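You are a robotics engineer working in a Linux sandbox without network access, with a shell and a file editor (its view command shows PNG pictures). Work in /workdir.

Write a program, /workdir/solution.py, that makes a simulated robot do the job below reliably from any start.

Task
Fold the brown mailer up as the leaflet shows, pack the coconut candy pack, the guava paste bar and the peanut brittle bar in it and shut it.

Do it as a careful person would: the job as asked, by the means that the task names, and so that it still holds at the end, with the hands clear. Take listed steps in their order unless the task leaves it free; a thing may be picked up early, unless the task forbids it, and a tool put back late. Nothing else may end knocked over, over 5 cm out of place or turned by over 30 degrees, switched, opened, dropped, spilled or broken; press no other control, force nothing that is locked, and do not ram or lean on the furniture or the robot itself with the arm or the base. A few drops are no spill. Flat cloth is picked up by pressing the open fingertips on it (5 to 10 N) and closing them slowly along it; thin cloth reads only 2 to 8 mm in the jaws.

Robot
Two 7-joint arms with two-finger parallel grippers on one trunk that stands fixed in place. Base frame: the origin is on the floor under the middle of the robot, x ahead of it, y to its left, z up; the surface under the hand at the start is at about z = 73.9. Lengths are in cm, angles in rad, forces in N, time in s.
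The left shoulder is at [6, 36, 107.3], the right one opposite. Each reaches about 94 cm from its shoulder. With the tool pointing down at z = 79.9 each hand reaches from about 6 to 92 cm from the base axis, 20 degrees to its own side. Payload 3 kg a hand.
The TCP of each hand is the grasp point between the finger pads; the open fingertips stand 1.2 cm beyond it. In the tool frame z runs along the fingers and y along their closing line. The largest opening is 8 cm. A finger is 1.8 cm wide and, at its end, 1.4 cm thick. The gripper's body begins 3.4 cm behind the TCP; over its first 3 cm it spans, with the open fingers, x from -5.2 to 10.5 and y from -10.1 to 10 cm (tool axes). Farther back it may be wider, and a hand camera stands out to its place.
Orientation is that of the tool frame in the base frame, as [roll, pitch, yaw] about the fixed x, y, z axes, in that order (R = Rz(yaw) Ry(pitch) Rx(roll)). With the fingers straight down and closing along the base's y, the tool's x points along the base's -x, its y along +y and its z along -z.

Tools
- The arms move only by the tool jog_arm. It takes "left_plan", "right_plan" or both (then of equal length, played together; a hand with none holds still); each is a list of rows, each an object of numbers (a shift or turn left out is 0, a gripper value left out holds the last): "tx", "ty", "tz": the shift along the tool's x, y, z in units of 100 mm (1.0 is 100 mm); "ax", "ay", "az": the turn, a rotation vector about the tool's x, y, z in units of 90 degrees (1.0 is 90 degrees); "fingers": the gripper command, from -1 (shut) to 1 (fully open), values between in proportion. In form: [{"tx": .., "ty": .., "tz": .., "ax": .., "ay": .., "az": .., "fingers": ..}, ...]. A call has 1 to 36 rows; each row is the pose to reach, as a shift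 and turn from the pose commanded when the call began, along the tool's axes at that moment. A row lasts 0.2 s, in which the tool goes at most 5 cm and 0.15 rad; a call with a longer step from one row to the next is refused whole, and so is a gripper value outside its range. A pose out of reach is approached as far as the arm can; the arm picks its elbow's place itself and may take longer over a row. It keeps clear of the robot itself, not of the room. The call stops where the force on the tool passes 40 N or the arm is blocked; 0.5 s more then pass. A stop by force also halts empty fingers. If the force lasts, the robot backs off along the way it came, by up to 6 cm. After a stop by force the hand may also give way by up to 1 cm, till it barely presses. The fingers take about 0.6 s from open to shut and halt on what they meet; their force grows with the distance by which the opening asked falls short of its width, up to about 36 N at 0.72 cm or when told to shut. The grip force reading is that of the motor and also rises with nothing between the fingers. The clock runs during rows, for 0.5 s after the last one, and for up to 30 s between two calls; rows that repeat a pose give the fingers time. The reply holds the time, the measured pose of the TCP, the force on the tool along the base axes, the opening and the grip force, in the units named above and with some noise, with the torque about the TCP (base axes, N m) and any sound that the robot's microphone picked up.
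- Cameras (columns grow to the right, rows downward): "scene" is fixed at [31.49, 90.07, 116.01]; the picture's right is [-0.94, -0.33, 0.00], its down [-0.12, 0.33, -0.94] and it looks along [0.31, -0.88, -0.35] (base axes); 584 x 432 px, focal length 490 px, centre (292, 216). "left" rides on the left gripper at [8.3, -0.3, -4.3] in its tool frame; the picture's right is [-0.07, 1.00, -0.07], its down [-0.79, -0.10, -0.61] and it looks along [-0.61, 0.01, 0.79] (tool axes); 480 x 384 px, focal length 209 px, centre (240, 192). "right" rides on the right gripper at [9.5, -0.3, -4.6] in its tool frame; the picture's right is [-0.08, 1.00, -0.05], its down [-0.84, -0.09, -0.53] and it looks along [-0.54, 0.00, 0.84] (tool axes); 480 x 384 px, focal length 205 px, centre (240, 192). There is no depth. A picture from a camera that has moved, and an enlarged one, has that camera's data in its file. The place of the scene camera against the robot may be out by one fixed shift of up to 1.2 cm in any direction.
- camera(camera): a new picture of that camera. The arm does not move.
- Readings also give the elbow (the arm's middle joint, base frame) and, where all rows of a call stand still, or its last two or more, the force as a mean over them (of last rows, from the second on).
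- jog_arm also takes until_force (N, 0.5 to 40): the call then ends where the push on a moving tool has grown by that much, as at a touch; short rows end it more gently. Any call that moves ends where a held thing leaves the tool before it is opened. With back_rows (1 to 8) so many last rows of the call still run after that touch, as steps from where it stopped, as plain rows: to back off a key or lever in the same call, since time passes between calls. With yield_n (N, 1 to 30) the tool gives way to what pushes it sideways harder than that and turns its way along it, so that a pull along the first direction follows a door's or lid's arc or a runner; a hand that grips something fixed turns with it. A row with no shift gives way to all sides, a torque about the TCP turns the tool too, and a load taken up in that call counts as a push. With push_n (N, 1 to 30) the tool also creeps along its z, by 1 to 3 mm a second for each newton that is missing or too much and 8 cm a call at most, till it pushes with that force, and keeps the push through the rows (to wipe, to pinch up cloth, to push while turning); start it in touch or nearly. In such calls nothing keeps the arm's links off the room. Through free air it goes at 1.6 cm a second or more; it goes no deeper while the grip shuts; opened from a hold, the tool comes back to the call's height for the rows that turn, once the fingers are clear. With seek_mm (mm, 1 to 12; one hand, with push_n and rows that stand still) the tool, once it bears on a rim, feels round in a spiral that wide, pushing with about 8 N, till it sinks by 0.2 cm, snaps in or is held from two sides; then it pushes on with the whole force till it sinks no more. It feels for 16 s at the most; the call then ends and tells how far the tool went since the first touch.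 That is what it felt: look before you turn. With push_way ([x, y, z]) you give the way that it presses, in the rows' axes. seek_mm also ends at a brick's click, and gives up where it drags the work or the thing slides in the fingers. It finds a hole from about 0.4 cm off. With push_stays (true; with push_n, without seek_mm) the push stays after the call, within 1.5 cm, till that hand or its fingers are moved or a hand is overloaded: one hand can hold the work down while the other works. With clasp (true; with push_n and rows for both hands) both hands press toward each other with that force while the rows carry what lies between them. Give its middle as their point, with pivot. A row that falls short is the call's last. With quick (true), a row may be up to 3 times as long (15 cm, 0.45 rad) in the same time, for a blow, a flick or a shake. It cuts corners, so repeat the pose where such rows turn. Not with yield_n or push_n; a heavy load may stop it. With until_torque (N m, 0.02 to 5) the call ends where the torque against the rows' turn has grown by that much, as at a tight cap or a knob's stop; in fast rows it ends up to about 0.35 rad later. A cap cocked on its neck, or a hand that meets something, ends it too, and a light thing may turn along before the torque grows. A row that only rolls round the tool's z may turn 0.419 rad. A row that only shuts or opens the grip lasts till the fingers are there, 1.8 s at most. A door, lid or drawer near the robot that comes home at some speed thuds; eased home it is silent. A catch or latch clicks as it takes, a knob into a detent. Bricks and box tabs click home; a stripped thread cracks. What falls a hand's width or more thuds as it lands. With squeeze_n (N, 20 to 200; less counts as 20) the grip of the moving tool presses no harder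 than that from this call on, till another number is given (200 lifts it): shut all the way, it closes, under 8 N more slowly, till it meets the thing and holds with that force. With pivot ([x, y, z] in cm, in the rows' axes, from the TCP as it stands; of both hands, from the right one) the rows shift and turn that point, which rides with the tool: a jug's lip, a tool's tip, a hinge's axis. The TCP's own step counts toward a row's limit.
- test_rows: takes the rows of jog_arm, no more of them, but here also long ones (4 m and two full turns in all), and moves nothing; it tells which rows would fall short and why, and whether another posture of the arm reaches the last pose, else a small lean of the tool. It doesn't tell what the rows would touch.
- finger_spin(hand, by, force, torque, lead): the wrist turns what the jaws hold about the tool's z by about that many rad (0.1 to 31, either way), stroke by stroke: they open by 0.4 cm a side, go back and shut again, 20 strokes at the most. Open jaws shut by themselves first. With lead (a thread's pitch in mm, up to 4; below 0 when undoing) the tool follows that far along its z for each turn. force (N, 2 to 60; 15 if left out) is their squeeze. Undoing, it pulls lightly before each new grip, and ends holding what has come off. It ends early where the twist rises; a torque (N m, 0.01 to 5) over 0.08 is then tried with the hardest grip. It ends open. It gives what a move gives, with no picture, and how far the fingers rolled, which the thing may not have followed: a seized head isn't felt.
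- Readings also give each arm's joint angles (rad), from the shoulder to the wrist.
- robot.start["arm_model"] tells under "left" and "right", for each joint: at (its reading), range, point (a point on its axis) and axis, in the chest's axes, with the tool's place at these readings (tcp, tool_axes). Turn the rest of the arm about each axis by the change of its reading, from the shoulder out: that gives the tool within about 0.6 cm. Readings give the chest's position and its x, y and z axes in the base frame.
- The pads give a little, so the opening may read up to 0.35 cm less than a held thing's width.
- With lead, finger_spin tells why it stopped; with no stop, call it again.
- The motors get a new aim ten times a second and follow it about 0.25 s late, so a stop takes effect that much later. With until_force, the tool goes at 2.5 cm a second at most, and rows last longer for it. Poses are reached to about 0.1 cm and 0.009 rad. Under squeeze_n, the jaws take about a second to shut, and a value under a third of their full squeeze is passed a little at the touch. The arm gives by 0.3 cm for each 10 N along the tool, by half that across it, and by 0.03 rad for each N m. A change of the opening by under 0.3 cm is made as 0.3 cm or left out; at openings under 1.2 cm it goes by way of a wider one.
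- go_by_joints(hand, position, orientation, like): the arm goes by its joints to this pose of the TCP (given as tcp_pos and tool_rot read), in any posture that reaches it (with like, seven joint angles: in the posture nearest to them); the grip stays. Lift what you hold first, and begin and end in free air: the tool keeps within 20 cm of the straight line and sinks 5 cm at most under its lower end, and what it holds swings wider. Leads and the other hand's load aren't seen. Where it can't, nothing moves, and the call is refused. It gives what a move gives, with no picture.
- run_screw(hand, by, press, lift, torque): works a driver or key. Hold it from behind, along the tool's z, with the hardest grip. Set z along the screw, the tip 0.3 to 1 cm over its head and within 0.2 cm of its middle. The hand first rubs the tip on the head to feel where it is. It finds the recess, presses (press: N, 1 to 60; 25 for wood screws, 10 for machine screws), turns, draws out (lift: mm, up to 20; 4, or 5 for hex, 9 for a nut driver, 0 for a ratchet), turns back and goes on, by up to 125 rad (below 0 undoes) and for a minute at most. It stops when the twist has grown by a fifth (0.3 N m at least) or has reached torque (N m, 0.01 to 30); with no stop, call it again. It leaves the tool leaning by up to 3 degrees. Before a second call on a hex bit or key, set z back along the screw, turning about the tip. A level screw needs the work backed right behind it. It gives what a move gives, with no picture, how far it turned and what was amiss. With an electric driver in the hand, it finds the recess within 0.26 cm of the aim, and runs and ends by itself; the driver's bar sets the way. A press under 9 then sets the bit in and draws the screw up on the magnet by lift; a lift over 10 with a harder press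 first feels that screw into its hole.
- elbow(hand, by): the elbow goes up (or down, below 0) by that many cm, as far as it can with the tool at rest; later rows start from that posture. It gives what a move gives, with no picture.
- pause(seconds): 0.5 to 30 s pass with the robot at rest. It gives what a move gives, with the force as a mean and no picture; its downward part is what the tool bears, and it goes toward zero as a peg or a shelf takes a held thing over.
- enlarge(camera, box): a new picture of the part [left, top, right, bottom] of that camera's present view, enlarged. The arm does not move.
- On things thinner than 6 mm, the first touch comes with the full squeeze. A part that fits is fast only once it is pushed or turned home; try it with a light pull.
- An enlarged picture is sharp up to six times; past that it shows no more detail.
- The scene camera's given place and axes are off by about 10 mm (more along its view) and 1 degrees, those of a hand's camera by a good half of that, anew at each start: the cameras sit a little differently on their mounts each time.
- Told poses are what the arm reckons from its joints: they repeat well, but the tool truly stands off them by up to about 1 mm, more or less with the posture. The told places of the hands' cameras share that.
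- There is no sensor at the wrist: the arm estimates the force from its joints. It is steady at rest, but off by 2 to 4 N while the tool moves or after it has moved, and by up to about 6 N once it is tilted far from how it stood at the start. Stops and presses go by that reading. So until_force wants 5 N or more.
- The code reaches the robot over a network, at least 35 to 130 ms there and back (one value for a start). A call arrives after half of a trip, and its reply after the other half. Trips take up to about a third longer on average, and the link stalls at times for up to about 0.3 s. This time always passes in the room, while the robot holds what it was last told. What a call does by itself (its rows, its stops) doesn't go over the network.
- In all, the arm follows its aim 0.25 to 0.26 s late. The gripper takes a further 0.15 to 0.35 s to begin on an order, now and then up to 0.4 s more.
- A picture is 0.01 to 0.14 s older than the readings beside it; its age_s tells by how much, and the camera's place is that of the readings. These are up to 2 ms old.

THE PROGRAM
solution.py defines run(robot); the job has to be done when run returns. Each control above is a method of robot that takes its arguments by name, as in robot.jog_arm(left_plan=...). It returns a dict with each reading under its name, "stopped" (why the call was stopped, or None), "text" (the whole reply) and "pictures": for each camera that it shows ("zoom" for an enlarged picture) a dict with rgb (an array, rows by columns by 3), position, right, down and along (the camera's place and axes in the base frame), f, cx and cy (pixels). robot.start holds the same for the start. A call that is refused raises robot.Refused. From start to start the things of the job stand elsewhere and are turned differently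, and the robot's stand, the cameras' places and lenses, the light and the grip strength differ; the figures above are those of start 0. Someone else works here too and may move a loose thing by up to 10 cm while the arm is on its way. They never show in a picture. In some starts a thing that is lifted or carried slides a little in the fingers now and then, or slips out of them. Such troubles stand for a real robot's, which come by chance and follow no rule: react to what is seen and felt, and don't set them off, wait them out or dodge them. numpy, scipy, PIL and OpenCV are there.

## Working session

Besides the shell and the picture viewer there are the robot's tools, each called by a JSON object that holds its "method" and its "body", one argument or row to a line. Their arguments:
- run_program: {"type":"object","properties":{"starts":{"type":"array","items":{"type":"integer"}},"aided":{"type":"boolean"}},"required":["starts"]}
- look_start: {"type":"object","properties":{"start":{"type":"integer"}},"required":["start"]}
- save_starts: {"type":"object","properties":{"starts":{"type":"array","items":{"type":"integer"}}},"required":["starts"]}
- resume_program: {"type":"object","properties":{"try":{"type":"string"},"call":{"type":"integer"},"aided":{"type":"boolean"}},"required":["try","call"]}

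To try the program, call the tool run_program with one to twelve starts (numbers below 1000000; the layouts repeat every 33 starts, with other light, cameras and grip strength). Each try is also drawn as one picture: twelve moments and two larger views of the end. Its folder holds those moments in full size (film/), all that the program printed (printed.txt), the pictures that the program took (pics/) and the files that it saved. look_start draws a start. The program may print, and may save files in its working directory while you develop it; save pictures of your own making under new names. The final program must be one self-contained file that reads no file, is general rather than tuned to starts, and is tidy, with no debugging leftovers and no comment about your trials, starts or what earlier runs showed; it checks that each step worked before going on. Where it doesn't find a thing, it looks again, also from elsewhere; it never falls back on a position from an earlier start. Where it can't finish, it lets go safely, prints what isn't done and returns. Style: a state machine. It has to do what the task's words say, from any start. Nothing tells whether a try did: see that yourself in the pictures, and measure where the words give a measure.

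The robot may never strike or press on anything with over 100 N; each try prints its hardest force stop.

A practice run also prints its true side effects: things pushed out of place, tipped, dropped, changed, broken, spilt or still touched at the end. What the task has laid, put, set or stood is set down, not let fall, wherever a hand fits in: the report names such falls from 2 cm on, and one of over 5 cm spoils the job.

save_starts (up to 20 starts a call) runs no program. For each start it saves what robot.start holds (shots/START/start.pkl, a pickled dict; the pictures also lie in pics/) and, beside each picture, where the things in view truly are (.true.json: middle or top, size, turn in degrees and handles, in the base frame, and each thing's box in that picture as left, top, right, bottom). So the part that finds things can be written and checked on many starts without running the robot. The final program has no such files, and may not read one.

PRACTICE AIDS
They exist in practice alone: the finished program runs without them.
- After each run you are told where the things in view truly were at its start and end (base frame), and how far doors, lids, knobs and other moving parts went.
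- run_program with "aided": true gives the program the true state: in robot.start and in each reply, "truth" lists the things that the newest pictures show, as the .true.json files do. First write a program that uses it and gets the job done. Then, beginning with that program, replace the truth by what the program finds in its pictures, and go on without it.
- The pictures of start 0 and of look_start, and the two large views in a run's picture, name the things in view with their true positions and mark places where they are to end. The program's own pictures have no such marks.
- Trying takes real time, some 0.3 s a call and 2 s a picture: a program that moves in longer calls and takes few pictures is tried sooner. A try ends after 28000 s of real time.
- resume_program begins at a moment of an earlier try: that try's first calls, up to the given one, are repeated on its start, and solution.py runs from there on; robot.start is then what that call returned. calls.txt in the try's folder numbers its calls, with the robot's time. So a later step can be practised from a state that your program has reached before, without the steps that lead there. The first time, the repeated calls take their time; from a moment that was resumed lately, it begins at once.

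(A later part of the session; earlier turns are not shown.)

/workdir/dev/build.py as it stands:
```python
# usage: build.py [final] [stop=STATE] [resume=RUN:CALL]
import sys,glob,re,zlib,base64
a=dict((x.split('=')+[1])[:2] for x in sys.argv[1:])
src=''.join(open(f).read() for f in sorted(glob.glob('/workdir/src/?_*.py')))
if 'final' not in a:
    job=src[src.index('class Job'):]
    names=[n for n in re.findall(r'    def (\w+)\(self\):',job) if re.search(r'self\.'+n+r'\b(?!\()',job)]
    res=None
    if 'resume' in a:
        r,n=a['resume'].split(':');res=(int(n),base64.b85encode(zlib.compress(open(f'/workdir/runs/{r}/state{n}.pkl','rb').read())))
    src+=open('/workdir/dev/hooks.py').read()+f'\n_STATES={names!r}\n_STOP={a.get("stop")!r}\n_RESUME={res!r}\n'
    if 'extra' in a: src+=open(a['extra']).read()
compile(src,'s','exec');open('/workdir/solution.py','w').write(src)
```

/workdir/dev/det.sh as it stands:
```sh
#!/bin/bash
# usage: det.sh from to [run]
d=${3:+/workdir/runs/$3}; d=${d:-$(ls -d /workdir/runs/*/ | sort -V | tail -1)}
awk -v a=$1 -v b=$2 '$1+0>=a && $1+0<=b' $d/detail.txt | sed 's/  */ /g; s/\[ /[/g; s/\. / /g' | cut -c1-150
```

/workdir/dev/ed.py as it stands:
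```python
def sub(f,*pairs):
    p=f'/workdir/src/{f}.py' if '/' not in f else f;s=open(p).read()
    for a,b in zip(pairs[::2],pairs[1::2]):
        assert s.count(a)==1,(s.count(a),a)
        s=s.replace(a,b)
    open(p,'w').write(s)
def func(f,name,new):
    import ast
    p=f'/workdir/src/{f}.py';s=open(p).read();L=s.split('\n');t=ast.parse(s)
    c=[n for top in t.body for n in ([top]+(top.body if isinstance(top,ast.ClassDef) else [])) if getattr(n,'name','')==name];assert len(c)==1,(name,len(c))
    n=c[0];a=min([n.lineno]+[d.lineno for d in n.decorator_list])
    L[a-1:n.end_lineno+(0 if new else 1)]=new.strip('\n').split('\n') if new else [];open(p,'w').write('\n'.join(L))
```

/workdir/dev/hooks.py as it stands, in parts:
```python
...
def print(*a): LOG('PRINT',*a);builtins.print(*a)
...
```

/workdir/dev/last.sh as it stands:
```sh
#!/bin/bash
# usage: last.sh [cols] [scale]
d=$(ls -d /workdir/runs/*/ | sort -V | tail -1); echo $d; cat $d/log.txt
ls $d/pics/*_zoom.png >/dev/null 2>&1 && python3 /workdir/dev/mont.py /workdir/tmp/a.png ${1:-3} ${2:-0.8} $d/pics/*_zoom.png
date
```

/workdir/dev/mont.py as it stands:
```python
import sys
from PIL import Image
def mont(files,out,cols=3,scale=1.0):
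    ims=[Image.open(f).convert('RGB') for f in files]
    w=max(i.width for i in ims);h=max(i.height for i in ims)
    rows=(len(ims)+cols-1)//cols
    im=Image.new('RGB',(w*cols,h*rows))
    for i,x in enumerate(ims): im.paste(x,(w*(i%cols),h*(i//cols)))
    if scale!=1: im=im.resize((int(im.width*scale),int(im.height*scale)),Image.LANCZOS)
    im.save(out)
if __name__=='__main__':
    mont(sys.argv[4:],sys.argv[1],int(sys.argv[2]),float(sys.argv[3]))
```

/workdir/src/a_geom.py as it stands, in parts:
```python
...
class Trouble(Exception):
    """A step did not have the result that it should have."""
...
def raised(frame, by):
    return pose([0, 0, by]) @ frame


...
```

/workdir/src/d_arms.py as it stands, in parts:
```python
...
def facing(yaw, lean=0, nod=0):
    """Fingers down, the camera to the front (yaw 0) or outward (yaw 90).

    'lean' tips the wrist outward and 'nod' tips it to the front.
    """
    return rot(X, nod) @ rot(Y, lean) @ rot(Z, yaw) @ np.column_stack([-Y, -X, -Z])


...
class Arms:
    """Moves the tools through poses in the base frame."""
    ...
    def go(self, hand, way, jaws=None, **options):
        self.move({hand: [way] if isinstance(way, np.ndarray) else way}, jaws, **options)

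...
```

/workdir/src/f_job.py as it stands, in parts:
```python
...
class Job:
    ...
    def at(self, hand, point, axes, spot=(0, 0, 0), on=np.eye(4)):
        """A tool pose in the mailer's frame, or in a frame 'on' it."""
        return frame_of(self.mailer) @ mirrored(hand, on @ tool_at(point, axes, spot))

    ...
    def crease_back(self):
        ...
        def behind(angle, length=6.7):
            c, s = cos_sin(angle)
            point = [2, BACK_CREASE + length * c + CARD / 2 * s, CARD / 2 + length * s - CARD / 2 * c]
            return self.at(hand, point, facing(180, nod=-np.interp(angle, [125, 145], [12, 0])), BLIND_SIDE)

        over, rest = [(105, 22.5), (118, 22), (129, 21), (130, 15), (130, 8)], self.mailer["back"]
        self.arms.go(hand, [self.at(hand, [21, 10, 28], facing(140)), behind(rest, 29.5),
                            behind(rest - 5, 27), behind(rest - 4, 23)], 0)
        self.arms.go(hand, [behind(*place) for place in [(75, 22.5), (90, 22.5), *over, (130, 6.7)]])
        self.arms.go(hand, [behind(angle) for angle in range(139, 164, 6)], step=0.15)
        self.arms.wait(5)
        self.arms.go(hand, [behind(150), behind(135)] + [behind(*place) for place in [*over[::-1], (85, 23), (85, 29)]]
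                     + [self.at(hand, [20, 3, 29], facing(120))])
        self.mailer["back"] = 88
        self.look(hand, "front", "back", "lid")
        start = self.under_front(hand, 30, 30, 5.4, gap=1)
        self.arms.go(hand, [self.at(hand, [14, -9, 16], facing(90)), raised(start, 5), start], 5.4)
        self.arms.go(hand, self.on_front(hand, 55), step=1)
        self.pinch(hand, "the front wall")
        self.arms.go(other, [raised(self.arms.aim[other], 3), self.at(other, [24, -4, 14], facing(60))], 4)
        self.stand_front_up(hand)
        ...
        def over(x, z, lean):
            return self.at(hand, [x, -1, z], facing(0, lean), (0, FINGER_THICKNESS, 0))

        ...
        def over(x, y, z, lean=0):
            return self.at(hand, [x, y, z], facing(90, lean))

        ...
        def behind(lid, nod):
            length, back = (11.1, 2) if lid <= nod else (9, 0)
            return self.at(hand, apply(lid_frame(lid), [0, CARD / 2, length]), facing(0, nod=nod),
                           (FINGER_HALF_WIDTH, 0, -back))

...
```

{"method": "resume_program", "body": {
  "try": "079_start6",
  "call": 78,
  "aided": true
}}

```text
start 6: the program ran to its end; ended at 250 s after 117 calls; force stops 0; side effects: sweets box front is still touched; picture: runs/080_start6/film.png
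truly, at the start (base frame, cm): brown mailer middle [41.4, -2.8, 74.3], turned -110.0 degrees; coconut candy pack middle [46.5, 42.3, 75.0]; brown mailer inside top [41.8, -3.0, 74.5], turned -110.0 degrees; guava paste bar middle [44.9, -30.5, 75.0], turned -99.0 degrees; peanut brittle bar middle [66.4, -28.1, 75.0], turned 175.0 degrees; brown mailer right lid wing middle [54.8, -20.0, 74.3], turned to 0.0 degrees (shut 90.0, open 0.0); brown mailer left wall top middle [47.5, 13.8, 74.3], turned to 0.0 degrees (shut 90.0, open 0.0); brown mailer left inner wall middle [48.9, 17.5, 74.3], turned to 0.0 degrees (shut 90.0, open 0.0); brown mailer right back ear middle [45.9, -17.3, 74.3], turned to 0.0 degrees (shut 90.0, open 0.0); brown mailer left outer wall middle [46.1, 9.9, 74.3], turned to -0.0 degrees (shut 90.0, open 0.0); brown mailer left back ear middle [54.2, 5.2, 74.3], turned to 0.0 degrees (shut 90.0, open 0.0); brown mailer right inner wall middle [33.9, -23.2, 74.3], turned to 0.0 degrees (shut 90.0, open 0.0); brown mailer right wall top middle [35.3, -19.4, 74.3], turned to 0.0 degrees (shut 90.0, open 0.0); brown mailer left front ear middle [36.9, 11.7, 74.3], turned to -0.0 degrees (shut 90.0, open 0.0); brown mailer left lid wing middle [62.8, 1.5, 74.3], turned to 0.0 degrees (shut 90.0, open 0.0); brown mailer right outer wall middle [36.7, -15.6, 74.3], turned to -0.0 degrees (shut 90.0, open 0.0)
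truly, at the end (base frame, cm): brown mailer middle [38.0, -3.8, 74.3], turned -90.0 degrees; brown mailer inside top [38.4, -3.8, 74.5], turned -90.0 degrees; guava paste bar middle [45.0, -41.0, 75.0], turned -114.0 degrees; peanut brittle bar middle [66.4, -28.1, 75.0], turned 175.0 degrees; brown mailer left front ear middle [32.3, 8.2, 77.9], turned to 0.5 degrees (shut 90.0, open 0.0); brown mailer front wall middle [32.3, -3.8, 78.0], turned to 89.5 degrees (shut 90.0, open 0.0); brown mailer left outer wall middle [38.0, 9.8, 74.3], turned to 0.1 degrees (shut 90.0, open 0.0); brown mailer left wall top middle [38.0, 13.9, 74.3], turned to 0.0 degrees (shut 90.0, open 0.0); brown mailer left lid wing middle [43.2, 7.7, 87.2], turned to 0.4 degrees (shut 90.0, open 0.0); brown mailer left back ear middle [45.1, 7.7, 78.0], turned to -38.1 degrees (shut 90.0, open 0.0); brown mailer back wall middle [43.6, -3.8, 78.1], turned to 91.4 degrees (shut 90.0, open 0.0); brown mailer lid middle [43.2, -3.8, 87.3], turned to 1.1 degrees (shut 90.0, open 0.0); brown mailer right inner wall middle [38.0, -25.5, 74.4], turned to 0.2 degrees (shut 90.0, open 0.0); brown mailer right lid wing middle [43.2, -15.3, 87.2], turned to 0.2 degrees (shut 90.0, open 0.0); brown mailer left inner wall middle [38.0, 17.9, 74.3], turned to 0.0 degrees (shut 90.0, open 0.0); brown mailer right front ear middle [32.3, -15.8, 77.9], turned to 0.0 degrees (shut 90.0, open 0.0)
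truly, parts that move: brown mailer right lid wing turns from 90 (shut) to 0 (open) degrees: 0 at the start, 0 to 0.2 on the way, 0.2 at the end; brown mailer left wall top turns from 90 (shut) to 0 (open) degrees: 0 at the start, 0 to 0 on the way, 0 at the end; brown mailer left inner wall turns from 90 (shut) to 0 (open) degrees: 0 at the start, 0 to 0 on the way, 0 at the end; brown mailer right back ear turns from 90 (shut) to 0 (open) degrees: 0 at the start, -71.9 to 0.1 on the way, -38.1 at the end; brown mailer left outer wall turns from 90 (shut) to 0 (open) degrees: -0 at the start, -0.2 to 0.5 on the way, 0.1 at the end; brown mailer left back ear turns from 90 (shut) to 0 (open) degrees: 0 at the start, -71.9 to 0.3 on the way, -38.1 at the end; brown mailer right inner wall turns from 90 (shut) to 0 (open) degrees: 0 at the start, 0 to 0.2 on the way, 0.2 at the end; brown mailer right wall top turns from 90 (shut) to 0 (open) degrees: 0 at the start, -0.2 to 0 on the way, -0.2 at the end
```

```bash
cd /workdir && bash dev/last.sh | cut -c1-200 | grep -v '^  File\|^    '; bash dev/det.sh 80 130
```

```text
/workdir/runs/080_start6/
crease_back #78 t0   
   fit#80r 142 0.66 [-0.12 0.09 -0.1 -0.0] -> [0.22 -0.01 -0.1 0.2] back=59 lid=2 | BW=61 FW=89 off0.06,0.006
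   fit#158l 101 0.57 [0.23 -0.13 -0.1 0.4] -> [-0.10 0.02 -0.1 0.2] front=47 back=75 lid=2 | BW=98 LBE=-38 lid=2 RBE=-38 off0.03,0.007
fold_ears #195 t250 BW=91 [-0.02 0.09 -0.1 0.1] {'press_flat': 18, 'crease_back': 29, 'look': 18, 'pinch': 18}
work [ 38  -4 -90] [ 34.95  -3.5  -90.  ] left
END #195 t250 real206  
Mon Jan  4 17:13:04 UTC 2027
81 crease_back lF[0 -1 1] R[22 0 14.1]F[-3 -2 0]w5.97 g31@3.9/2.9 q3:0.2,1.1 [0.21 -0.03 -0.1 0.3]
82 press_flat lF[1 -2 3] R[21.1 0.1 2.1]F[-2 -1 -1]w5.97 g26@3.9/2.8 q3:0.2,2.2 [0.22 -0.03 -0.1 0.3]
83 press_flat lF[0 -1 2] R[21.1 0 0.5]F[-2 -4 18]w5.97 g25@3.9/2.8 q3:0.2,2.2 [0.22 -0.06 -0.1 0.0]
84 crease_back L[-7.1 -8.6 4.2]F[1 -1 3]w0.29 rF[-2 -2 16] g29@3.6/2.7 q3:-0.4,2.2 FW=55 [0.23 -0.00 -0.1 0.1]
85 crease_back L[-7.1 -8.6 4.2]F[0 0 0]w3.97 rF[-2 -3 18] g29@3.6/2.7 q3:-0.4,2.2 FW=51 [0.23 -0.00 -0.1 0.1]
86 crease_back L[-20 -6.1 17.9]F[0 -1 -1]w3.97 rF[-1 -3 17] g37@3.9/2.4 q3:-0.8,2.2 [0.23 -0.00 -0.1 0.1]
87 crease_back L[-2.1 19.6 18.7]F[0 0 0]w0.0 rF[-1 -4 18] g34@4.9/2.9 q3:-1.8,2.2 [0.22 -0.01 -0.1 0.2]
88 crease_back L[-2.1 17.8 19.4]F[0 1 -2]w0.0 rF[-1 -3 18] g32@4.9/2.9 q3:-1.8,2.2 BW=63 [0.22 -0.01 -0.1 0.2]
89 crease_back L[-2.1 16 20.1]F[0 0 -1]w0.0 rF[-2 -3 17] g31@4.9/2.9 q3:-1.8,2.2 BW=67 [0.22 -0.01 -0.1 0.2]
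90 crease_back L[-2.1 14.2 20.8]F[0 1 0]w0.0 rF[-1 -3 17] g30@4.9/2.9 q3:-1.7,2.2 BW=71 [0.22 -0.01 -0.1 0.2]
91 crease_back L[-2.1 12.4 21.5]F[-1 -1 0]w0.0 rF[-2 -3 17] g29@4.9/2.9 q3:-1.7,2.2 BW=76 [0.22 -0.01 -0.1 0.2]
92 crease_back L[-2.1 10.5 21.9]F[-1 0 -2]w0.0 rF[-1 -3 17] g28@4.9/2.9 q3:-1.7,2.2 BW=80 [0.22 -0.01 -0.1 0.2]
93 crease_back L[-2.1 8.5 22.1]F[-1 1 0]w0.0 rF[-2 -3 18] g27@4.9/2.8 q3:-1.6,2.2 BW=85 [0.22 -0.01 -0.1 0.2]
94 crease_back L[-2.1 6.6 22.4]F[1 3 -1]w0.0 rF[-2 -3 17] g26@4.9/2.8 q3:-1.6,2.2 BW=89 [0.22 -0.01 -0.1 0.2]
95 crease_back L[-2.1 4.7 22.2]F[0 2 1]w0.0 rF[-2 -3 18] g25@4.9/2.8 q3:-1.6,2.2 BW=94 lid=1 [0.22 -0.01 -0.1 0.2]
96 crease_back L[-2.1 2.7 21.9]F[0 1 -1]w0.0 rF[-2 -3 18] g24@4.9/2.8 q3:-1.6,2.2 BW=99 [0.22 -0.01 -0.1 0.2]
97 crease_back L[-2.1 0.8 21.7]F[0 0 -2]w0.0 rF[-2 -3 17] g23@4.9/2.8 q3:-1.5,2.2 BW=104 [0.22 -0.01 -0.1 0.2]
98 crease_back L[-2 -0.7 20.9]F[1 1 0]w0.0 rF[-1 -3 17] g22@4.9/2.8 q3:-1.5,2.2 BW=108 [0.22 -0.01 -0.1 0.2]
99 crease_back L[-2.1 -2.3 20.2]F[1 2 -1]w0.0 rF[-2 -3 17] g22@4.9/2.8 q3:-1.5,2.2 BW=112 lid=3 [0.22 -0.01 -0.1 0.2]
100 crease_back L[-2.1 -3.7 19.4]F[-1 2 0]w0.0 rF[-2 -2 16] g21@4.8/2.8 q3:-1.5,2.2 BW=116 [0.22 -0.01 -0.1 0.2]
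101 crease_back L[-2.1 -4.8 18.3]F[0 1 1]w0.0 rF[-2 -3 18] g21@4.8/2.8 q3:-1.6,2.2 BW=120 [0.22 -0.01 -0.1 0.2]
102 crease_back L[-2.1 -5.7 17.4]F[1 2 1]w0.0 rF[-2 -3 18] g21@4.7/2.8 q3:-1.6,2.2 BW=123 [0.22 -0.01 -0.1 0.2]
103 crease_back L[-2.1 -6.7 16.3]F[-1 0 1]w0.0 rF[-1 -3 18] g21@4.4/2.7 q3:-1.6,2.2 BW=127 lid=4 [0.22 -0.01 -0.1 0.2]
104 crease_back L[-2.1 -5.5 14.8]F[0 1 1]w0.0 rF[-2 -4 18] g21@4.5/2.8 q3:-1.6,2.2 [0.22 -0.01 -0.1 0.2]
105 crease_back L[-2.1 -4.3 13.1]F[-1 0 1]w0.0 rF[-2 -4 18] g21@4.4/2.8 q3:-1.7,2.2 [0.24 -0.00 -0.1 0.1]
106 crease_back L[-2.2 -3.1 11.5]F[0 0 2]w0.0 rF[-2 -4 18] g22@4.5/2.8 q3:-1.8,2.2 BW=128 [0.24 -0.00 -0.1 0.1]
107 crease_back L[-2.1 -2 10.2]F[0 -2 3]w0.0 rF[-2 -4 18] g22@4.4/2.8 q3:-1.8,2.2 [0.24 -0.00 -0.1 0.1]
108 crease_back L[-2.1 -0.8 8.8]F[-2 0 1]w0.0 rF[-2 -3 17] g22@4.5/2.9 q3:-1.8,2.2 [0.24 -0.00 -0.1 0.1]
109 crease_back L[-2.1 0.2 7.5]F[0 -2 1]w0.0 rF[-2 -3 17] g23@4.4/2.9 q3:-1.9,2.2 BW=130 [0.24 -0.00 -0.1 0.1]
110 crease_back L[-2.1 1.4 6.2]F[0 0 3]w0.0 rF[-2 -3 17] g23@4.4/2.9 q3:-1.9,2.2 lid=2 [0.24 0.00 -0.1 0.1]
111 crease_back L[-2.1 2.2 5.2]F[-1 0 2]w0.0 rF[-2 -4 18] g24@4.3/2.9 q3:-1.9,2.2 lid=1 [0.24 0.02 -0.1 0.1]
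112 crease_back L[-2.1 1.6 4.7]F[-2 4 5]w0.0 rF[-1 -3 17] g23@4.2/2.9 q3:-2.0,2.2 BW=138 LBE=-3 RBE=-3 [0.22 -0.03 -0.1 0.3]
113 crease_back L[-2.1 1.2 4.4]F[0 6 10]w0.0 rF[-1 -4 18] g22@3.9/2.8 q3:-2.0,2.2 BW=142 LBE=-10 RBE=-10 [0.22 -0.06 -0.1 0.3]
114 crease_back L[-2.1 0.9 4 ]F[-3 7 16]w0.0 rF[-1 -3 17] g22@3.9/2.8 q3:-2.0,2.2 BW=146 LBE=-19 RBE=-19 [0.22 -0.06 -0.1 0.3]
115 crease_back L[-2.1 0.7 3.6]F[-3 9 21]w0.0 rF[-1 -3 17] g22@3.9/2.8 q3:-2.0,2.2 BW=150 LBE=-29 RBE=-29 [0.22 -0.06 -0.1 0.3]
116 crease_back L[-2.1 0.4 3.2]F[-5 8 27]w0.0 rF[-1 -3 17] g22@3.9/2.8 q3:-2.0,2.2 BW=154 LBE=-44 RBE=-44 [0.22 -0.06 -0.1 0.3]
117 crease_back lF[-1 3 11] rF[-1 -3 17] g22@3.9/2.8 q3:-2.0,2.2 BW=160 FW=46 LBE=-72 RBE=-72 [0.22 -0.06 -0.1 0.3]
118 crease_back L[-2.2 0.7 3.6]F[0 -1 0]w0.0 rF[-1 -3 17] g22@3.9/2.8 q3:-2.0,2.2 BW=151 LBE=-50 RBE=-50 [0.22 -0.06 -0.1 0.3]
119 crease_back L[-2.2 1.8 4.8]F[0 -2 -1]w0.0 rF[-2 -5 18] g23@4.2/2.9 q3:-2.0,2.2 BW=135 LBE=-38 RBE=-38 [0.22 -0.06 -0.1 0.3]
120 crease_back L[-2.1 1.3 6.2]F[-1 0 -1]w0.0 rF[-2 -4 18] g23@4.3/2.9 q3:-1.9,2.2 BW=130 [0.22 -0.13 -0.1 0.3]
121 crease_back L[-2.1 0.2 7.5]F[-1 3 0]w0.0 rF[-2 -4 18] g23@4.4/2.9 q3:-1.9,2.2 [0.22 -0.11 -0.1 0.2]
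122 crease_back L[-2.1 -0.8 8.9]F[-1 1 -1]w0.0 rF[-2 -4 17] g22@4.5/2.9 q3:-1.8,2.2 [0.22 -0.11 -0.1 0.2]
123 crease_back L[-2.2 -2 10.2]F[0 2 -1]w0.0 rF[-2 -3 17] g22@4.4/2.8 q3:-1.8,2.2 [0.22 -0.11 -0.1 0.2]
124 crease_back L[-2.1 -3.1 11.5]F[0 1 -2]w0.0 rF[-1 -3 17] g22@4.5/2.8 q3:-1.8,2.2 [0.22 -0.11 -0.1 0.2]
125 crease_back L[-2.1 -4.3 13.1]F[0 1 -1]w0.0 rF[-1 -4 18] g21@4.4/2.8 q3:-1.7,2.2 BW=129 [0.22 -0.11 -0.1 0.2]
126 crease_back L[-2.1 -5.5 14.8]F[-1 1 0]w0.0 rF[-1 -3 17] g21@4.5/2.8 q3:-1.6,2.2 [0.22 -0.11 -0.1 0.2]
127 crease_back L[-2.1 -6.6 16.4]F[0 1 -2]w0.0 rF[-1 -4 18] g21@4.4/2.7 q3:-1.6,2.2 [0.22 -0.11 -0.1 0.2]
128 crease_back L[-2 -5.7 17.4]F[1 0 -1]w0.0 rF[-1 -4 16] g21@4.7/2.8 q3:-1.6,2.2 BW=124 [0.22 -0.11 -0.1 0.2]
129 crease_back L[-2.1 -4.7 18.4]F[-1 0 -1]w0.0 rF[-2 -4 18] g21@4.8/2.8 q3:-1.6,2.2 BW=120 [0.22 -0.11 -0.1 0.2]
130 crease_back L[-2.1 -3.7 19.4]F[1 -2 0]w0.0 rF[-1 -5 19] g21@4.8/2.8 q3:-1.5,2.2 BW=117 [0.22 -0.11 -0.1 0.2]
```

```bash
cd /workdir && cat > dev/q.py <<'E'
import pickle,sys,glob,numpy as np
np.set_printoptions(precision=2,suppress=True,linewidth=200)
def stream(f):
    f=open(f,'rb')
    while True:
        try: yield pickle.load(f)
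        except EOFError: return
def rundir(r=None):
    return sorted(glob.glob(f'/workdir/runs/{r or ""}*'))[-1]
if __name__=='__main__':
    a,b=int(sys.argv[1]),int(sys.argv[2])
    for n,fn,r,m in stream(rundir(sys.argv[3] if len(sys.argv)>3 else None)+'/readings.pkl'):
        if a<=n<=b: print(n,fn[:10],*[np.array(r[h+k]).round(d) for h in('left','right') for k,d in(('_joint angles',2),('_elbow',0))])
E
python3 dev/q.py 79 88; python3 dev/build.py resume=079_start6:78 stop=fold_ears
```

```text
79 look [ 0.6   0.24  0.24  2.65 -0.24  0.28 -0.51] [ 17.  26. 136.] [-0.54 -1.01  1.08  2.83  0.94  1.18 -1.29] [-11. -17. 127.]
81 crease_bac [ 0.6   0.24  0.24  2.65 -0.24  0.28 -0.51] [ 17.  26. 136.] [-0.74 -0.55  1.11  2.87  1.14  0.82 -2.17] [  1. -22. 136.]
82 press_flat [ 0.6   0.24  0.24  2.65 -0.24  0.28 -0.51] [ 17.  26. 136.] [-1.67 -0.45  2.16  2.74  1.59  0.59 -2.55] [ 15. -19. 134.]
83 press_flat [ 0.6   0.24  0.24  2.64 -0.24  0.28 -0.51] [ 17.  26. 136.] [-1.71 -0.53  2.22  2.71  1.68  0.63 -2.61] [ 15. -17. 132.]
84 crease_bac [ 1.43  0.27 -0.4   2.63 -1.68  0.43  1.12] [ 11.  21. 136.] [-1.71 -0.53  2.22  2.71  1.68  0.63 -2.61] [ 15. -17. 132.]
85 crease_bac [ 1.43  0.27 -0.4   2.63 -1.69  0.44  1.12] [ 11.  21. 136.] [-1.71 -0.53  2.22  2.71  1.68  0.63 -2.6 ] [ 15. -17. 132.]
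86 crease_bac [ 1.34 -0.6  -0.83  2.9  -0.63  0.78 -0.49] [  9.  50. 136.] [-1.71 -0.53  2.22  2.71  1.68  0.63 -2.6 ] [ 15. -17. 132.]
87 crease_bac [ 2.8  -1.1  -1.81  1.6  -0.9   1.44 -2.04] [ 36.  38. 120.] [-1.71 -0.53  2.22  2.71  1.68  0.64 -2.6 ] [ 15. -17. 132.]
88 crease_bac [ 2.76 -1.08 -1.78  1.67 -0.89  1.43 -2.  ] [ 36.  39. 121.] [-1.71 -0.53  2.22  2.71  1.68  0.64 -2.6 ] [ 15. -17. 132.]
```

{"method": "resume_program", "body": {
  "try": "079_start6",
  "call": 78,
  "aided": true
}}

```text
start 6: the program ran to its end; ended at 154 s after 10 calls; force stops 1, the hardest at 54 N; side effects: sweets box back is still touched; sweets box right inner is still touched; picture: runs/081_start6/film.png
truly, at the start (base frame, cm): brown mailer middle [41.4, -2.8, 74.3], turned -110.0 degrees; coconut candy pack middle [46.5, 42.3, 75.0]; brown mailer inside top [41.8, -3.0, 74.5], turned -110.0 degrees; guava paste bar middle [44.9, -30.5, 75.0], turned -99.0 degrees; peanut brittle bar middle [66.4, -28.1, 75.0], turned 175.0 degrees; brown mailer right lid wing middle [54.8, -20.0, 74.3], turned to 0.0 degrees (shut 90.0, open 0.0); brown mailer left wall top middle [47.5, 13.8, 74.3], turned to 0.0 degrees (shut 90.0, open 0.0); brown mailer left inner wall middle [48.9, 17.5, 74.3], turned to 0.0 degrees (shut 90.0, open 0.0); brown mailer right back ear middle [45.9, -17.3, 74.3], turned to 0.0 degrees (shut 90.0, open 0.0); brown mailer left outer wall middle [46.1, 9.9, 74.3], turned to -0.0 degrees (shut 90.0, open 0.0); brown mailer left back ear middle [54.2, 5.2, 74.3], turned to 0.0 degrees (shut 90.0, open 0.0); brown mailer right inner wall middle [33.9, -23.2, 74.3], turned to 0.0 degrees (shut 90.0, open 0.0); brown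 mailer right wall top middle [35.3, -19.4, 74.3], turned to 0.0 degrees (shut 90.0, open 0.0); brown mailer left front ear middle [36.9, 11.7, 74.3], turned to -0.0 degrees (shut 90.0, open 0.0); brown mailer left lid wing middle [62.8, 1.5, 74.3], turned to 0.0 degrees (shut 90.0, open 0.0); brown mailer right outer wall middle [36.7, -15.6, 74.3], turned to -0.0 degrees (shut 90.0, open 0.0)
truly, at the end (base frame, cm): brown mailer middle [38.0, -3.7, 74.3], turned -90.0 degrees; coconut candy pack middle [46.5, 42.3, 75.0]; brown mailer inside top [38.4, -3.7, 74.5], turned -90.0 degrees; guava paste bar middle [45.0, -41.0, 75.0], turned -114.0 degrees; peanut brittle bar middle [66.4, -28.1, 75.0], turned 175.0 degrees; brown mailer right inner wall middle [38.0, -25.4, 74.3], turned to 0.1 degrees (shut 90.0, open 0.0); brown mailer right wall top middle [38.0, -21.4, 74.3], turned to -0.1 degrees (shut 90.0, open 0.0); brown mailer back wall middle [41.3, -3.7, 77.2], turned to 130.2 degrees (shut 90.0, open 0.0); brown mailer lid middle [35.2, -3.7, 84.2], turned to 0.7 degrees (shut 90.0, open 0.0); brown mailer right outer wall middle [38.0, -17.3, 74.3], turned to 0.0 degrees (shut 90.0, open 0.0); brown mailer right back ear middle [41.3, -15.8, 77.1], turned to 0.1 degrees (shut 90.0, open 0.0); brown mailer left back ear middle [41.4, 8.3, 77.1], turned to 0.2 degrees (shut 90.0, open 0.0); brown mailer left lid wing middle [35.3, 7.8, 84.1], turned to 0.4 degrees (shut 90.0, open 0.0); brown mailer front wall middle [30.0, -3.7, 77.2], turned to 50.3 degrees (shut 90.0, open 0.0); brown mailer right front ear middle [30.0, -15.7, 77.1], turned to 0.0 degrees (shut 90.0, open 0.0); brown mailer right lid wing middle [35.3, -15.2, 84.1], turned to 0.2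 degrees (shut 90.0, open 0.0)
truly, parts that move: brown mailer right lid wing turns from 90 (shut) to 0 (open) degrees: 0 at the start, 0 to 0.2 on the way, 0.2 at the end; brown mailer left wall top turns from 90 (shut) to 0 (open) degrees: 0 at the start, 0 to 0 on the way, 0 at the end; brown mailer left inner wall turns from 90 (shut) to 0 (open) degrees: 0 at the start, 0 to 0 on the way, 0 at the end; brown mailer right back ear turns from 90 (shut) to 0 (open) degrees: 0 at the start, 0 to 0.1 on the way, 0.1 at the end; brown mailer left outer wall turns from 90 (shut) to 0 (open) degrees: -0 at the start, -0 to 0.3 on the way, 0.1 at the end; brown mailer left back ear turns from 90 (shut) to 0 (open) degrees: 0 at the start, 0 to 0.3 on the way, 0.2 at the end; brown mailer right inner wall turns from 90 (shut) to 0 (open) degrees: 0 at the start, 0 to 0.2 on the way, 0.1 at the end; brown mailer right wall top turns from 90 (shut) to 0 (open) degrees: 0 at the start, -0.2 to 0 on the way, -0.1 at the end
```

```bash
cd /workdir && bash dev/last.sh | cut -c1-200 | grep -v '^  File\|^    '; python3 dev/q.py 83 90
```

```text
/workdir/runs/081_start6/
crease_back #78 t0   
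   fit#80r 140 0.66 [-0.13 0.09 -0.1 -0.1] -> [0.21 -0.03 -0.1 0.2] back=60 lid=1 | BW=61 FW=89 off0.06,0.006
   ! 88 crease_back {'stopped': 'stopped in row 17 (right hand): the force on the tool passed its limit at 54 N (the readings are from after the stop); the commanded pose is now the measured one'}
   TROUBLE 88 crease_back>go>move stopped in row 17 (right hand): the force on the tool passed its limit at 54 N (the readings are from after the stop); the commanded pose is now the measured one BW=1
<run_path>.Trouble: stopped in row 17 (right hand): the force on the tool passed its limit at 54 N (the readings are from after the stop); the commanded pose is now the measured one

work [ 38  -4 -90] [ 34.95  -3.5  -90.  ] left
END #88 t154 real43  {'press_flat': 18, 'crease_back': 18}
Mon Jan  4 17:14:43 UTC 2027
83 press_flat [ 0.6   0.24  0.24  2.64 -0.24  0.28 -0.51] [ 17.  26. 136.] [-1.72 -0.52  2.22  2.71  1.68  0.63 -2.61] [ 15. -17. 132.]
84 crease_bac [ 1.42  0.27 -0.39  2.63 -1.69  0.44  1.12] [ 11.  21. 136.] [-1.72 -0.52  2.22  2.71  1.68  0.63 -2.61] [ 15. -17. 132.]
85 crease_bac [ 1.42  0.27 -0.39  2.63 -1.68  0.43  1.11] [ 11.  21. 136.] [-1.72 -0.52  2.22  2.71  1.68  0.63 -2.61] [ 15. -17. 132.]
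86 crease_bac [ 1.34 -0.6  -0.83  2.9  -0.62  0.79 -0.5 ] [  9.  50. 136.] [-1.72 -0.52  2.22  2.71  1.68  0.63 -2.61] [ 15. -17. 132.]
87 crease_bac [ 2.8  -1.09 -1.81  1.6  -0.89  1.44 -2.04] [ 36.  38. 120.] [-1.72 -0.52  2.22  2.71  1.68  0.63 -2.61] [ 15. -17. 132.]
88 crease_bac [ 2.71 -1.04 -1.93  2.19 -1.1   1.   -1.66] [ 35.  41. 121.] [-1.72 -0.52  2.22  2.71  1.68  0.63 -2.61] [ 15. -17. 132.]
```

```bash
cd /workdir && python3 dev/q.py 103 110 080; cat > tmp/x1.py <<'E'
_mv=Arms.move
def _move(self,ways,*a,**k):
    if self.robot.n==87:
        A=self.aim['left'];R=self.aim['right']
        _mv(self,{'right':[raised(R,1.2)]})
        _mv(self,ways,*a,**k)
        _mv(self,{'left':ways['left'][::-1]+[A]})
        _mv(self,ways,*a,**k)
        _mv(self,{'left':ways['left'][::-1]+[A]})
        _mv(self,{'right':[R]},step=.25)
        for st in (1.5,1.5,2,3):
            _mv(self,ways,step=st)
            _mv(self,{'left':ways['left'][::-1]+[A]})
        raise Trouble('done')
    return _mv(self,ways,*a,**k)
Arms.move=_move
E
python3 dev/build.py resume=079_start6:78 stop=fold_ears extra=tmp/x1.py
```

```text
103 crease_bac [ 2.53 -0.94 -1.58  2.4  -0.93  1.12 -1.55] [ 32.  44. 126.] [-1.71 -0.53  2.22  2.71  1.68  0.64 -2.6 ] [ 15. -17. 132.]
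104 crease_bac [ 2.56 -0.95 -1.64  2.37 -0.96  1.09 -1.57] [ 32.  44. 125.] [-1.71 -0.53  2.22  2.71  1.68  0.64 -2.6 ] [ 15. -17. 132.]
105 crease_bac [ 2.58 -0.96 -1.7   2.36 -1.    1.07 -1.58] [ 33.  43. 125.] [-1.71 -0.53  2.22  2.71  1.68  0.64 -2.6 ] [ 15. -17. 132.]
106 crease_bac [ 2.61 -0.97 -1.75  2.33 -1.02  1.05 -1.6 ] [ 33.  43. 124.] [-1.71 -0.53  2.22  2.71  1.68  0.64 -2.6 ] [ 15. -17. 132.]
107 crease_bac [ 2.64 -0.98 -1.8   2.3  -1.04  1.04 -1.61] [ 34.  42. 123.] [-1.71 -0.53  2.22  2.71  1.68  0.64 -2.6 ] [ 15. -17. 132.]
108 crease_bac [ 2.66 -1.   -1.84  2.27 -1.06  1.03 -1.62] [ 34.  42. 122.] [-1.71 -0.53  2.22  2.71  1.68  0.64 -2.6 ] [ 15. -17. 132.]
109 crease_bac [ 2.68 -1.02 -1.88  2.24 -1.08  1.02 -1.64] [ 35.  41. 122.] [-1.71 -0.53  2.22  2.71  1.68  0.64 -2.6 ] [ 15. -17. 132.]
110 crease_bac [ 2.7  -1.04 -1.92  2.21 -1.1   1.01 -1.65] [ 35.  41. 121.] [-1.71 -0.53  2.22  2.71  1.68  0.64 -2.6 ] [ 15. -17. 132.]
```

{"method": "resume_program", "body": {
  "try": "079_start6",
  "call": 78,
  "aided": true
}}

```text
start 6: the program ran to its end; ended at 210 s after 23 calls; force stops 0; side effects: sweets box right inner is still touched; picture: runs/082_start6/film.png
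truly, at the start (base frame, cm): brown mailer middle [41.4, -2.8, 74.3], turned -110.0 degrees; coconut candy pack middle [46.5, 42.3, 75.0]; brown mailer inside top [41.8, -3.0, 74.5], turned -110.0 degrees; guava paste bar middle [44.9, -30.5, 75.0], turned -99.0 degrees; peanut brittle bar middle [66.4, -28.1, 75.0], turned 175.0 degrees; brown mailer right lid wing middle [54.8, -20.0, 74.3], turned to 0.0 degrees (shut 90.0, open 0.0); brown mailer left wall top middle [47.5, 13.8, 74.3], turned to 0.0 degrees (shut 90.0, open 0.0); brown mailer left inner wall middle [48.9, 17.5, 74.3], turned to 0.0 degrees (shut 90.0, open 0.0); brown mailer right back ear middle [45.9, -17.3, 74.3], turned to 0.0 degrees (shut 90.0, open 0.0); brown mailer left outer wall middle [46.1, 9.9, 74.3], turned to -0.0 degrees (shut 90.0, open 0.0); brown mailer left back ear middle [54.2, 5.2, 74.3], turned to 0.0 degrees (shut 90.0, open 0.0); brown mailer right inner wall middle [33.9, -23.2, 74.3], turned to 0.0 degrees (shut 90.0, open 0.0); brown mailer right wall top middle [35.3, -19.4, 74.3], turned to 0.0 degrees (shut 90.0, open 0.0); brown mailer left front ear middle [36.9, 11.7, 74.3], turned to -0.0 degrees (shut 90.0, open 0.0); brown mailer left lid wing middle [62.8, 1.5, 74.3], turned to 0.0 degrees (shut 90.0, open 0.0); brown mailer right outer wall middle [36.7, -15.6, 74.3], turned to -0.0 degrees (shut 90.0, open 0.0)
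truly, at the end (base frame, cm): brown mailer middle [27.5, -4.7, 74.3], turned -76.0 degrees; coconut candy pack middle [46.5, 42.3, 75.0]; brown mailer inside top [27.9, -4.6, 74.5], turned -76.0 degrees; guava paste bar middle [45.0, -41.0, 75.0], turned -114.0 degrees; peanut brittle bar middle [66.4, -28.1, 75.0], turned 175.0 degrees; brown mailer right inner wall middle [32.7, -25.8, 74.3], turned to 0.2 degrees (shut 90.0, open 0.0); brown mailer right wall top middle [31.7, -21.9, 74.3], turned to -0.2 degrees (shut 90.0, open 0.0); brown mailer right outer wall middle [30.7, -18.0, 74.3], turned to -0.0 degrees (shut 90.0, open 0.0); brown mailer right back ear middle [38.6, -14.4, 76.6], turned to -0.2 degrees (shut 90.0, open 0.0); brown mailer tuck flap middle [50.0, 0.8, 83.8], turned to -68.2 degrees (shut 90.0, open 0.0); brown mailer right lid wing middle [45.6, -12.1, 82.3], turned to 0.2 degrees (shut 90.0, open 0.0); brown mailer right front ear middle [22.6, -18.3, 77.1], turned to 0.0 degrees (shut 90.0, open 0.0); brown mailer lid middle [42.9, -1.0, 82.3], turned to -1.8 degrees (shut 90.0, open 0.0); brown mailer back wall middle [35.8, -2.7, 76.7], turned to 38.8 degrees (shut 90.0, open 0.0); brown mailer left lid wing middle [40.1, 10.2, 82.3], turned to 0.4 degrees (shut 90.0, open 0.0); brown mailer front wall middle [19.7, -6.7, 77.2], turned to 49.9 degrees (shut 90.0, open 0.0)
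truly, parts that move: brown mailer right lid wing turns from 90 (shut) to 0 (open) degrees: 0 at the start, 0 to 0.2 on the way, 0.2 at the end; brown mailer left wall top turns from 90 (shut) to 0 (open) degrees: 0 at the start, 0 to 0 on the way, 0 at the end; brown mailer left inner wall turns from 90 (shut) to 0 (open) degrees: 0 at the start, 0 to 0 on the way, 0 at the end; brown mailer right back ear turns from 90 (shut) to 0 (open) degrees: 0 at the start, -0.2 to 0.1 on the way, -0.2 at the end; brown mailer left outer wall turns from 90 (shut) to 0 (open) degrees: -0 at the start, -0 to 0.3 on the way, 0.2 at the end; brown mailer left back ear turns from 90 (shut) to 0 (open) degrees: 0 at the start, 0 to 0.3 on the way, 0.3 at the end; brown mailer right inner wall turns from 90 (shut) to 0 (open) degrees: 0 at the start, -0.1 to 0.5 on the way, 0.2 at the end; brown mailer right wall top turns from 90 (shut) to 0 (open) degrees: 0 at the start, -0.6 to 0 on the way, -0.2 at the end
```

```bash
cd /workdir && bash dev/last.sh | cut -c1-200 | grep -v '^  File\|^    '; bash dev/det.sh 87 110
```

```text
/workdir/runs/082_start6/
crease_back #78 t0   
   fit#80r 161 0.73 [-0.13 0.03 -0.1 -0.0] -> [0.15 0.01 -0.1 0.3] back=60 lid=1 | BW=61 FW=89 off0.06,0.006
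   TROUBLE 101 crease_back>go>_move done BW=39 FW=50 lid=-2 TF=-68
<run_path>.Trouble: done

work [ 38  -4 -90] [ 34.95  -3.5  -90.  ] left
END #101 t210 real107  {'press_flat': 21, 'crease_back': 21}
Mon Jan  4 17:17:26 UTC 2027
87 crease_back L[-2 19.6 18.8]F[0 1 0]w0.0 rF[-2 -3 20] g34@4.9/2.9 q3:-1.8,2.2 [0.14 0.07 -0.1 0.3]
88 crease_back lF[1 2 0] R[21.1 -0 1.1]F[-2 0 -2]w5.97 g34@4.9/2.9 q3:-1.8,2.2 [0.16 0.07 -0.1 0.3]
89 crease_back L[-2.1 2.2 5.2]F[1 2 0]w0.0 rF[-1 0 -2] g24@4.2/2.9 q3:-1.9,2.2 BW=96 lid=2 TF=-68 [0.97 -8.54 -0.1 13.9]
90 crease_back L[-2 19.5 18.8]F[0 -1 -1]w0.0 rF[-1 0 -2] g34@4.9/2.9 q3:-1.8,2.2 BW=71 TF=-54 [1.26 -9.65 -0.1 16.4]
91 crease_back L[-2.1 2.2 5.2]F[-1 -2 0]w0.0 rF[-1 -2 0] g24@4.2/2.9 q3:-1.9,2.2 BW=37 lid=-1 TF=-66 [1.23 -10.35 0.7 14.1 t8]
92 crease_back L[-2 19.5 18.8]F[1 0 0]w0.0 rF[-1 -1 -2] g34@4.9/2.9 q3:-1.8,2.2 BW=50 [1.24 -10.46 -0.1 14.1]
93 crease_back lF[0 0 0] R[21.1 -0 0.4]F[-1 -2 18]w6.0 g33@4.9/2.9 q3:-1.8,2.2 [1.24 -10.46 -0.1 14.1]
94 crease_back L[-2.1 2.2 5.2]F[1 -2 1]w0.0 rF[-1 -2 18] g24@4.3/2.9 q3:-2.0,2.2 BW=29 TF=-68 [1.23 -10.45 -0.1 14.1]
95 crease_back L[-2 19.4 18.8]F[0 -1 0]w0.0 rF[-1 -2 18] g33@4.9/2.9 q3:-1.8,2.2 BW=42 [1.24 -10.46 -0.1 14.1]
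96 crease_back L[-2.1 2.2 5.2]F[0 0 0]w0.0 rF[-1 -2 18] g24@4.3/2.9 q3:-2.0,2.2 BW=30 [1.23 -10.45 -0.1 14.1]
97 crease_back L[-2 19.5 18.8]F[0 -1 0]w0.0 rF[-1 -2 17] g33@4.9/2.9 q3:-1.8,2.2 BW=41 [1.24 -10.46 -0.1 14.1]
98 crease_back L[-2.1 2.2 5.2]F[0 0 1]w0.0 rF[0 -2 17] g23@4.3/2.9 q3:-2.0,2.2 BW=29 [1.23 -10.45 -0.1 14.1]
99 crease_back L[-2.1 19.5 18.8]F[0 0 0]w0.0 rF[-1 -2 17] g33@4.9/2.9 q3:-1.8,2.2 BW=40 [1.24 -10.46 -0.1 14.1]
100 crease_back L[-2.1 2.3 5.2]F[0 -1 1]w0.0 rF[-1 -2 17] g24@4.3/2.9 q3:-2.0,2.2 BW=29 [1.23 -10.45 -0.1 14.1]
101 crease_back L[-2 19.5 18.8]F[0 1 0]w0.0 rF[-1 -2 17] g34@4.9/2.9 q3:-1.8,2.2 BW=39 [1.24 -10.46 -0.1 14.1]
```

```bash
cd /workdir && python3 - <<'E'
import sys;sys.path.insert(0,'dev')
from ed import *
sub('src/f_job.py',"[(75, 22.5), (90, 22.5), *over, (130, 6.7)]])","[(75, 22.5), (90, 22.5), *over, (130, 6.7)]], step=1.2)",
"""[*over[::-1], (85, 23), (85, 29)]]
                     + [self.at(hand, [20, 3, 29], facing(120))])""","""[*over[::-1], (85, 23)]], step=1.5)
        self.arms.go(hand, [behind(85, 29), self.at(hand, [20, 3, 29], facing(120))])""")
E
python3 dev/build.py resume=079_start6:78
```

```text
(no output)
```

{"method": "resume_program", "body": {
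  "try": "079_start6",
  "call": 78,
  "aided": true
}}

```text
start 6: the program ran to its end; ended at 280 s after 60 calls; force stops 1, the hardest at 40 N; side effects: sweets box front is still touched; sweets box left back ear is still touched; picture: runs/083_start6/film.png
truly, at the start (base frame, cm): brown mailer middle [41.4, -2.8, 74.3], turned -110.0 degrees; coconut candy pack middle [46.5, 42.3, 75.0]; brown mailer inside top [41.8, -3.0, 74.5], turned -110.0 degrees; guava paste bar middle [44.9, -30.5, 75.0], turned -99.0 degrees; peanut brittle bar middle [66.4, -28.1, 75.0], turned 175.0 degrees; brown mailer right lid wing middle [54.8, -20.0, 74.3], turned to 0.0 degrees (shut 90.0, open 0.0); brown mailer left wall top middle [47.5, 13.8, 74.3], turned to 0.0 degrees (shut 90.0, open 0.0); brown mailer left inner wall middle [48.9, 17.5, 74.3], turned to 0.0 degrees (shut 90.0, open 0.0); brown mailer right back ear middle [45.9, -17.3, 74.3], turned to 0.0 degrees (shut 90.0, open 0.0); brown mailer left outer wall middle [46.1, 9.9, 74.3], turned to -0.0 degrees (shut 90.0, open 0.0); brown mailer left back ear middle [54.2, 5.2, 74.3], turned to 0.0 degrees (shut 90.0, open 0.0); brown mailer right inner wall middle [33.9, -23.2, 74.3], turned to 0.0 degrees (shut 90.0, open 0.0); brown mailer right wall top middle [35.3, -19.4, 74.3], turned to 0.0 degrees (shut 90.0, open 0.0); brown mailer left front ear middle [36.9, 11.7, 74.3], turned to -0.0 degrees (shut 90.0, open 0.0); brown mailer left lid wing middle [62.8, 1.5, 74.3], turned to 0.0 degrees (shut 90.0, open 0.0); brown mailer right outer wall middle [36.7, -15.6, 74.3], turned to -0.0 degrees (shut 90.0, open 0.0)
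truly, at the end (base frame, cm): brown mailer middle [38.2, -4.0, 74.3], turned -92.0 degrees; brown mailer inside top [38.6, -4.0, 74.5], turned -92.0 degrees; guava paste bar middle [45.0, -41.0, 75.0], turned -114.0 degrees; peanut brittle bar middle [66.4, -28.1, 75.0], turned 175.0 degrees; brown mailer right front ear middle [34.7, -13.5, 78.0], turned to 86.9 degrees (shut 90.0, open 0.0); brown mailer left back ear middle [46.1, 7.1, 77.9], turned to -43.1 degrees (shut 90.0, open 0.0); brown mailer left lid wing middle [44.8, 7.3, 87.2], turned to -0.0 degrees (shut 90.0, open 0.0); brown mailer front wall middle [32.5, -3.8, 78.1], turned to 89.4 degrees (shut 90.0, open 0.0); brown mailer left front ear middle [35.4, 5.8, 78.0], turned to 86.0 degrees (shut 90.0, open 0.0); brown mailer left outer wall middle [38.7, 9.6, 74.3], turned to 0.1 degrees (shut 90.0, open 0.0); brown mailer back wall middle [44.0, -4.2, 78.1], turned to 88.2 degrees (shut 90.0, open 0.0); brown mailer right outer wall middle [37.7, -17.6, 74.3], turned to 0.2 degrees (shut 90.0, open 0.0); brown mailer lid middle [44.4, -4.2, 87.3], turned to -0.9 degrees (shut 90.0, open 0.0); brown mailer left wall top middle [38.9, 13.7, 74.3], turned to 0.1 degrees (shut 90.0, open 0.0); brown mailer right wall top middle [37.6, -21.6, 74.3], turned to -0.1 degrees (shut 90.0, open 0.0); brown mailer right back ear middle [44.8, -15.9, 77.9], turned to -28.6 degrees (shut 90.0, open 0.0)
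truly, parts that move: brown mailer right lid wing turns from 90 (shut) to 0 (open) degrees: 0 at the start, -5.7 to 0.2 on the way, 0.2 at the end; brown mailer left wall top turns from 90 (shut) to 0 (open) degrees: 0 at the start, 0 to 0.1 on the way, 0.1 at the end; brown mailer left inner wall turns from 90 (shut) to 0 (open) degrees: 0 at the start, 0 to 0.1 on the way, 0 at the end; brown mailer right back ear turns from 90 (shut) to 0 (open) degrees: 0 at the start, -71.7 to 0.1 on the way, -28.6 at the end; brown mailer left outer wall turns from 90 (shut) to 0 (open) degrees: -0 at the start, -0 to 0.3 on the way, 0.1 at the end; brown mailer left back ear turns from 90 (shut) to 0 (open) degrees: 0 at the start, -71.7 to 0.3 on the way, -43.1 at the end; brown mailer right inner wall turns from 90 (shut) to 0 (open) degrees: 0 at the start, 0 to 0.2 on the way, 0.1 at the end; brown mailer right wall top turns from 90 (shut) to 0 (open) degrees: 0 at the start, -0.2 to 0 on the way, -0.1 at the end
```

```bash
cd /workdir && bash dev/last.sh | cut -c1-250
```

```text
/workdir/runs/083_start6/
crease_back #78 t0   
   fit#80r 140 0.66 [-0.13 0.09 -0.1 -0.1] -> [0.21 -0.03 -0.1 0.2] back=60 lid=1 | BW=61 FW=89 off0.06,0.006
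   fit#95l 98 0.55 [0.23 -0.05 -0.1 0.3] -> [-0.06 -0.02 -0.1 0.2] front=46 back=75 lid=1 | LBE=-38 lid=2 RBE=-38 off0.11,0.008
fold_ears #105 t196 BW=92 [-0.07 0.10 -0.1 -0.1] {'press_flat': 18, 'crease_back': 32, 'look': 18, 'pinch': 18}
   fit#107r 118 0.54 [-0.05 0.11 -0.1 -0.1] -> [-0.14 0.12 -0.1 0.2] front=87 back=73 lid=2 |  off0.04,0.005
fold_ears #121 t240 BW=94 lid=0 [-0.07 0.00 -0.1 -0.8] {'gap': (14.9, 108), 'fold_back_ear': 25}
   fit#123r 80 0.41 [-0.08 0.02 -0.1 -0.7] -> [0.06 -0.03 -0.1 0.4] back=70 lid=2 tuck=0 | RFE=87 off0.06,0.010
   fit#131l 131 0.61 [0.13 0.20 -0.1 -0.4] -> [0.11 0.02 -0.1 0.3] front=86 back=73 lid=2 | RBE=-29 off0.04,0.011
   ! 138 fold_back_ear {'stopped': 'stopped in row 1 (left hand): the force on the tool passed its limit at 40 N (the readings are from after the stop); the commanded pose is now the measured one'}
   TROUBLE 138 fold_ears>fold_back_ear>go>move stopped in row 1 (left hand): the force on the tool passed its limit at 40 N (the readings are from after the stop); the commanded pose is now the measured one BW=88 LBE=-43 LFE=86
    ~~~~~~~~~~~~^^^^^^^^^^^^^^^^^^^^^^^^^^^^^
  File "solution.py", line 524, in go
    self.move({hand: [way] if isinstance(way, np.ndarray) else way}, jaws, **options)
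    ~~~~~~~~~^^^^^^^^^^^^^^^^^^^^^^^^^^^^^^^^^^^^^^^^^^^^^^^^^^^^^^^^^^^^^^^^^^^^^^^^
  File "solution.py", line 520, in move
    raise Trouble(stop)
<run_path>.Trouble: stopped in row 1 (left hand): the force on the tool passed its limit at 40 N (the readings are from after the stop); the commanded pose is now the measured one

work [ 38  -4 -90] [ 34.95  -3.5  -90.  ] left
END #138 t280 real309  {'gap': (16.8, 125)}
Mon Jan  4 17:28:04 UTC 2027
```

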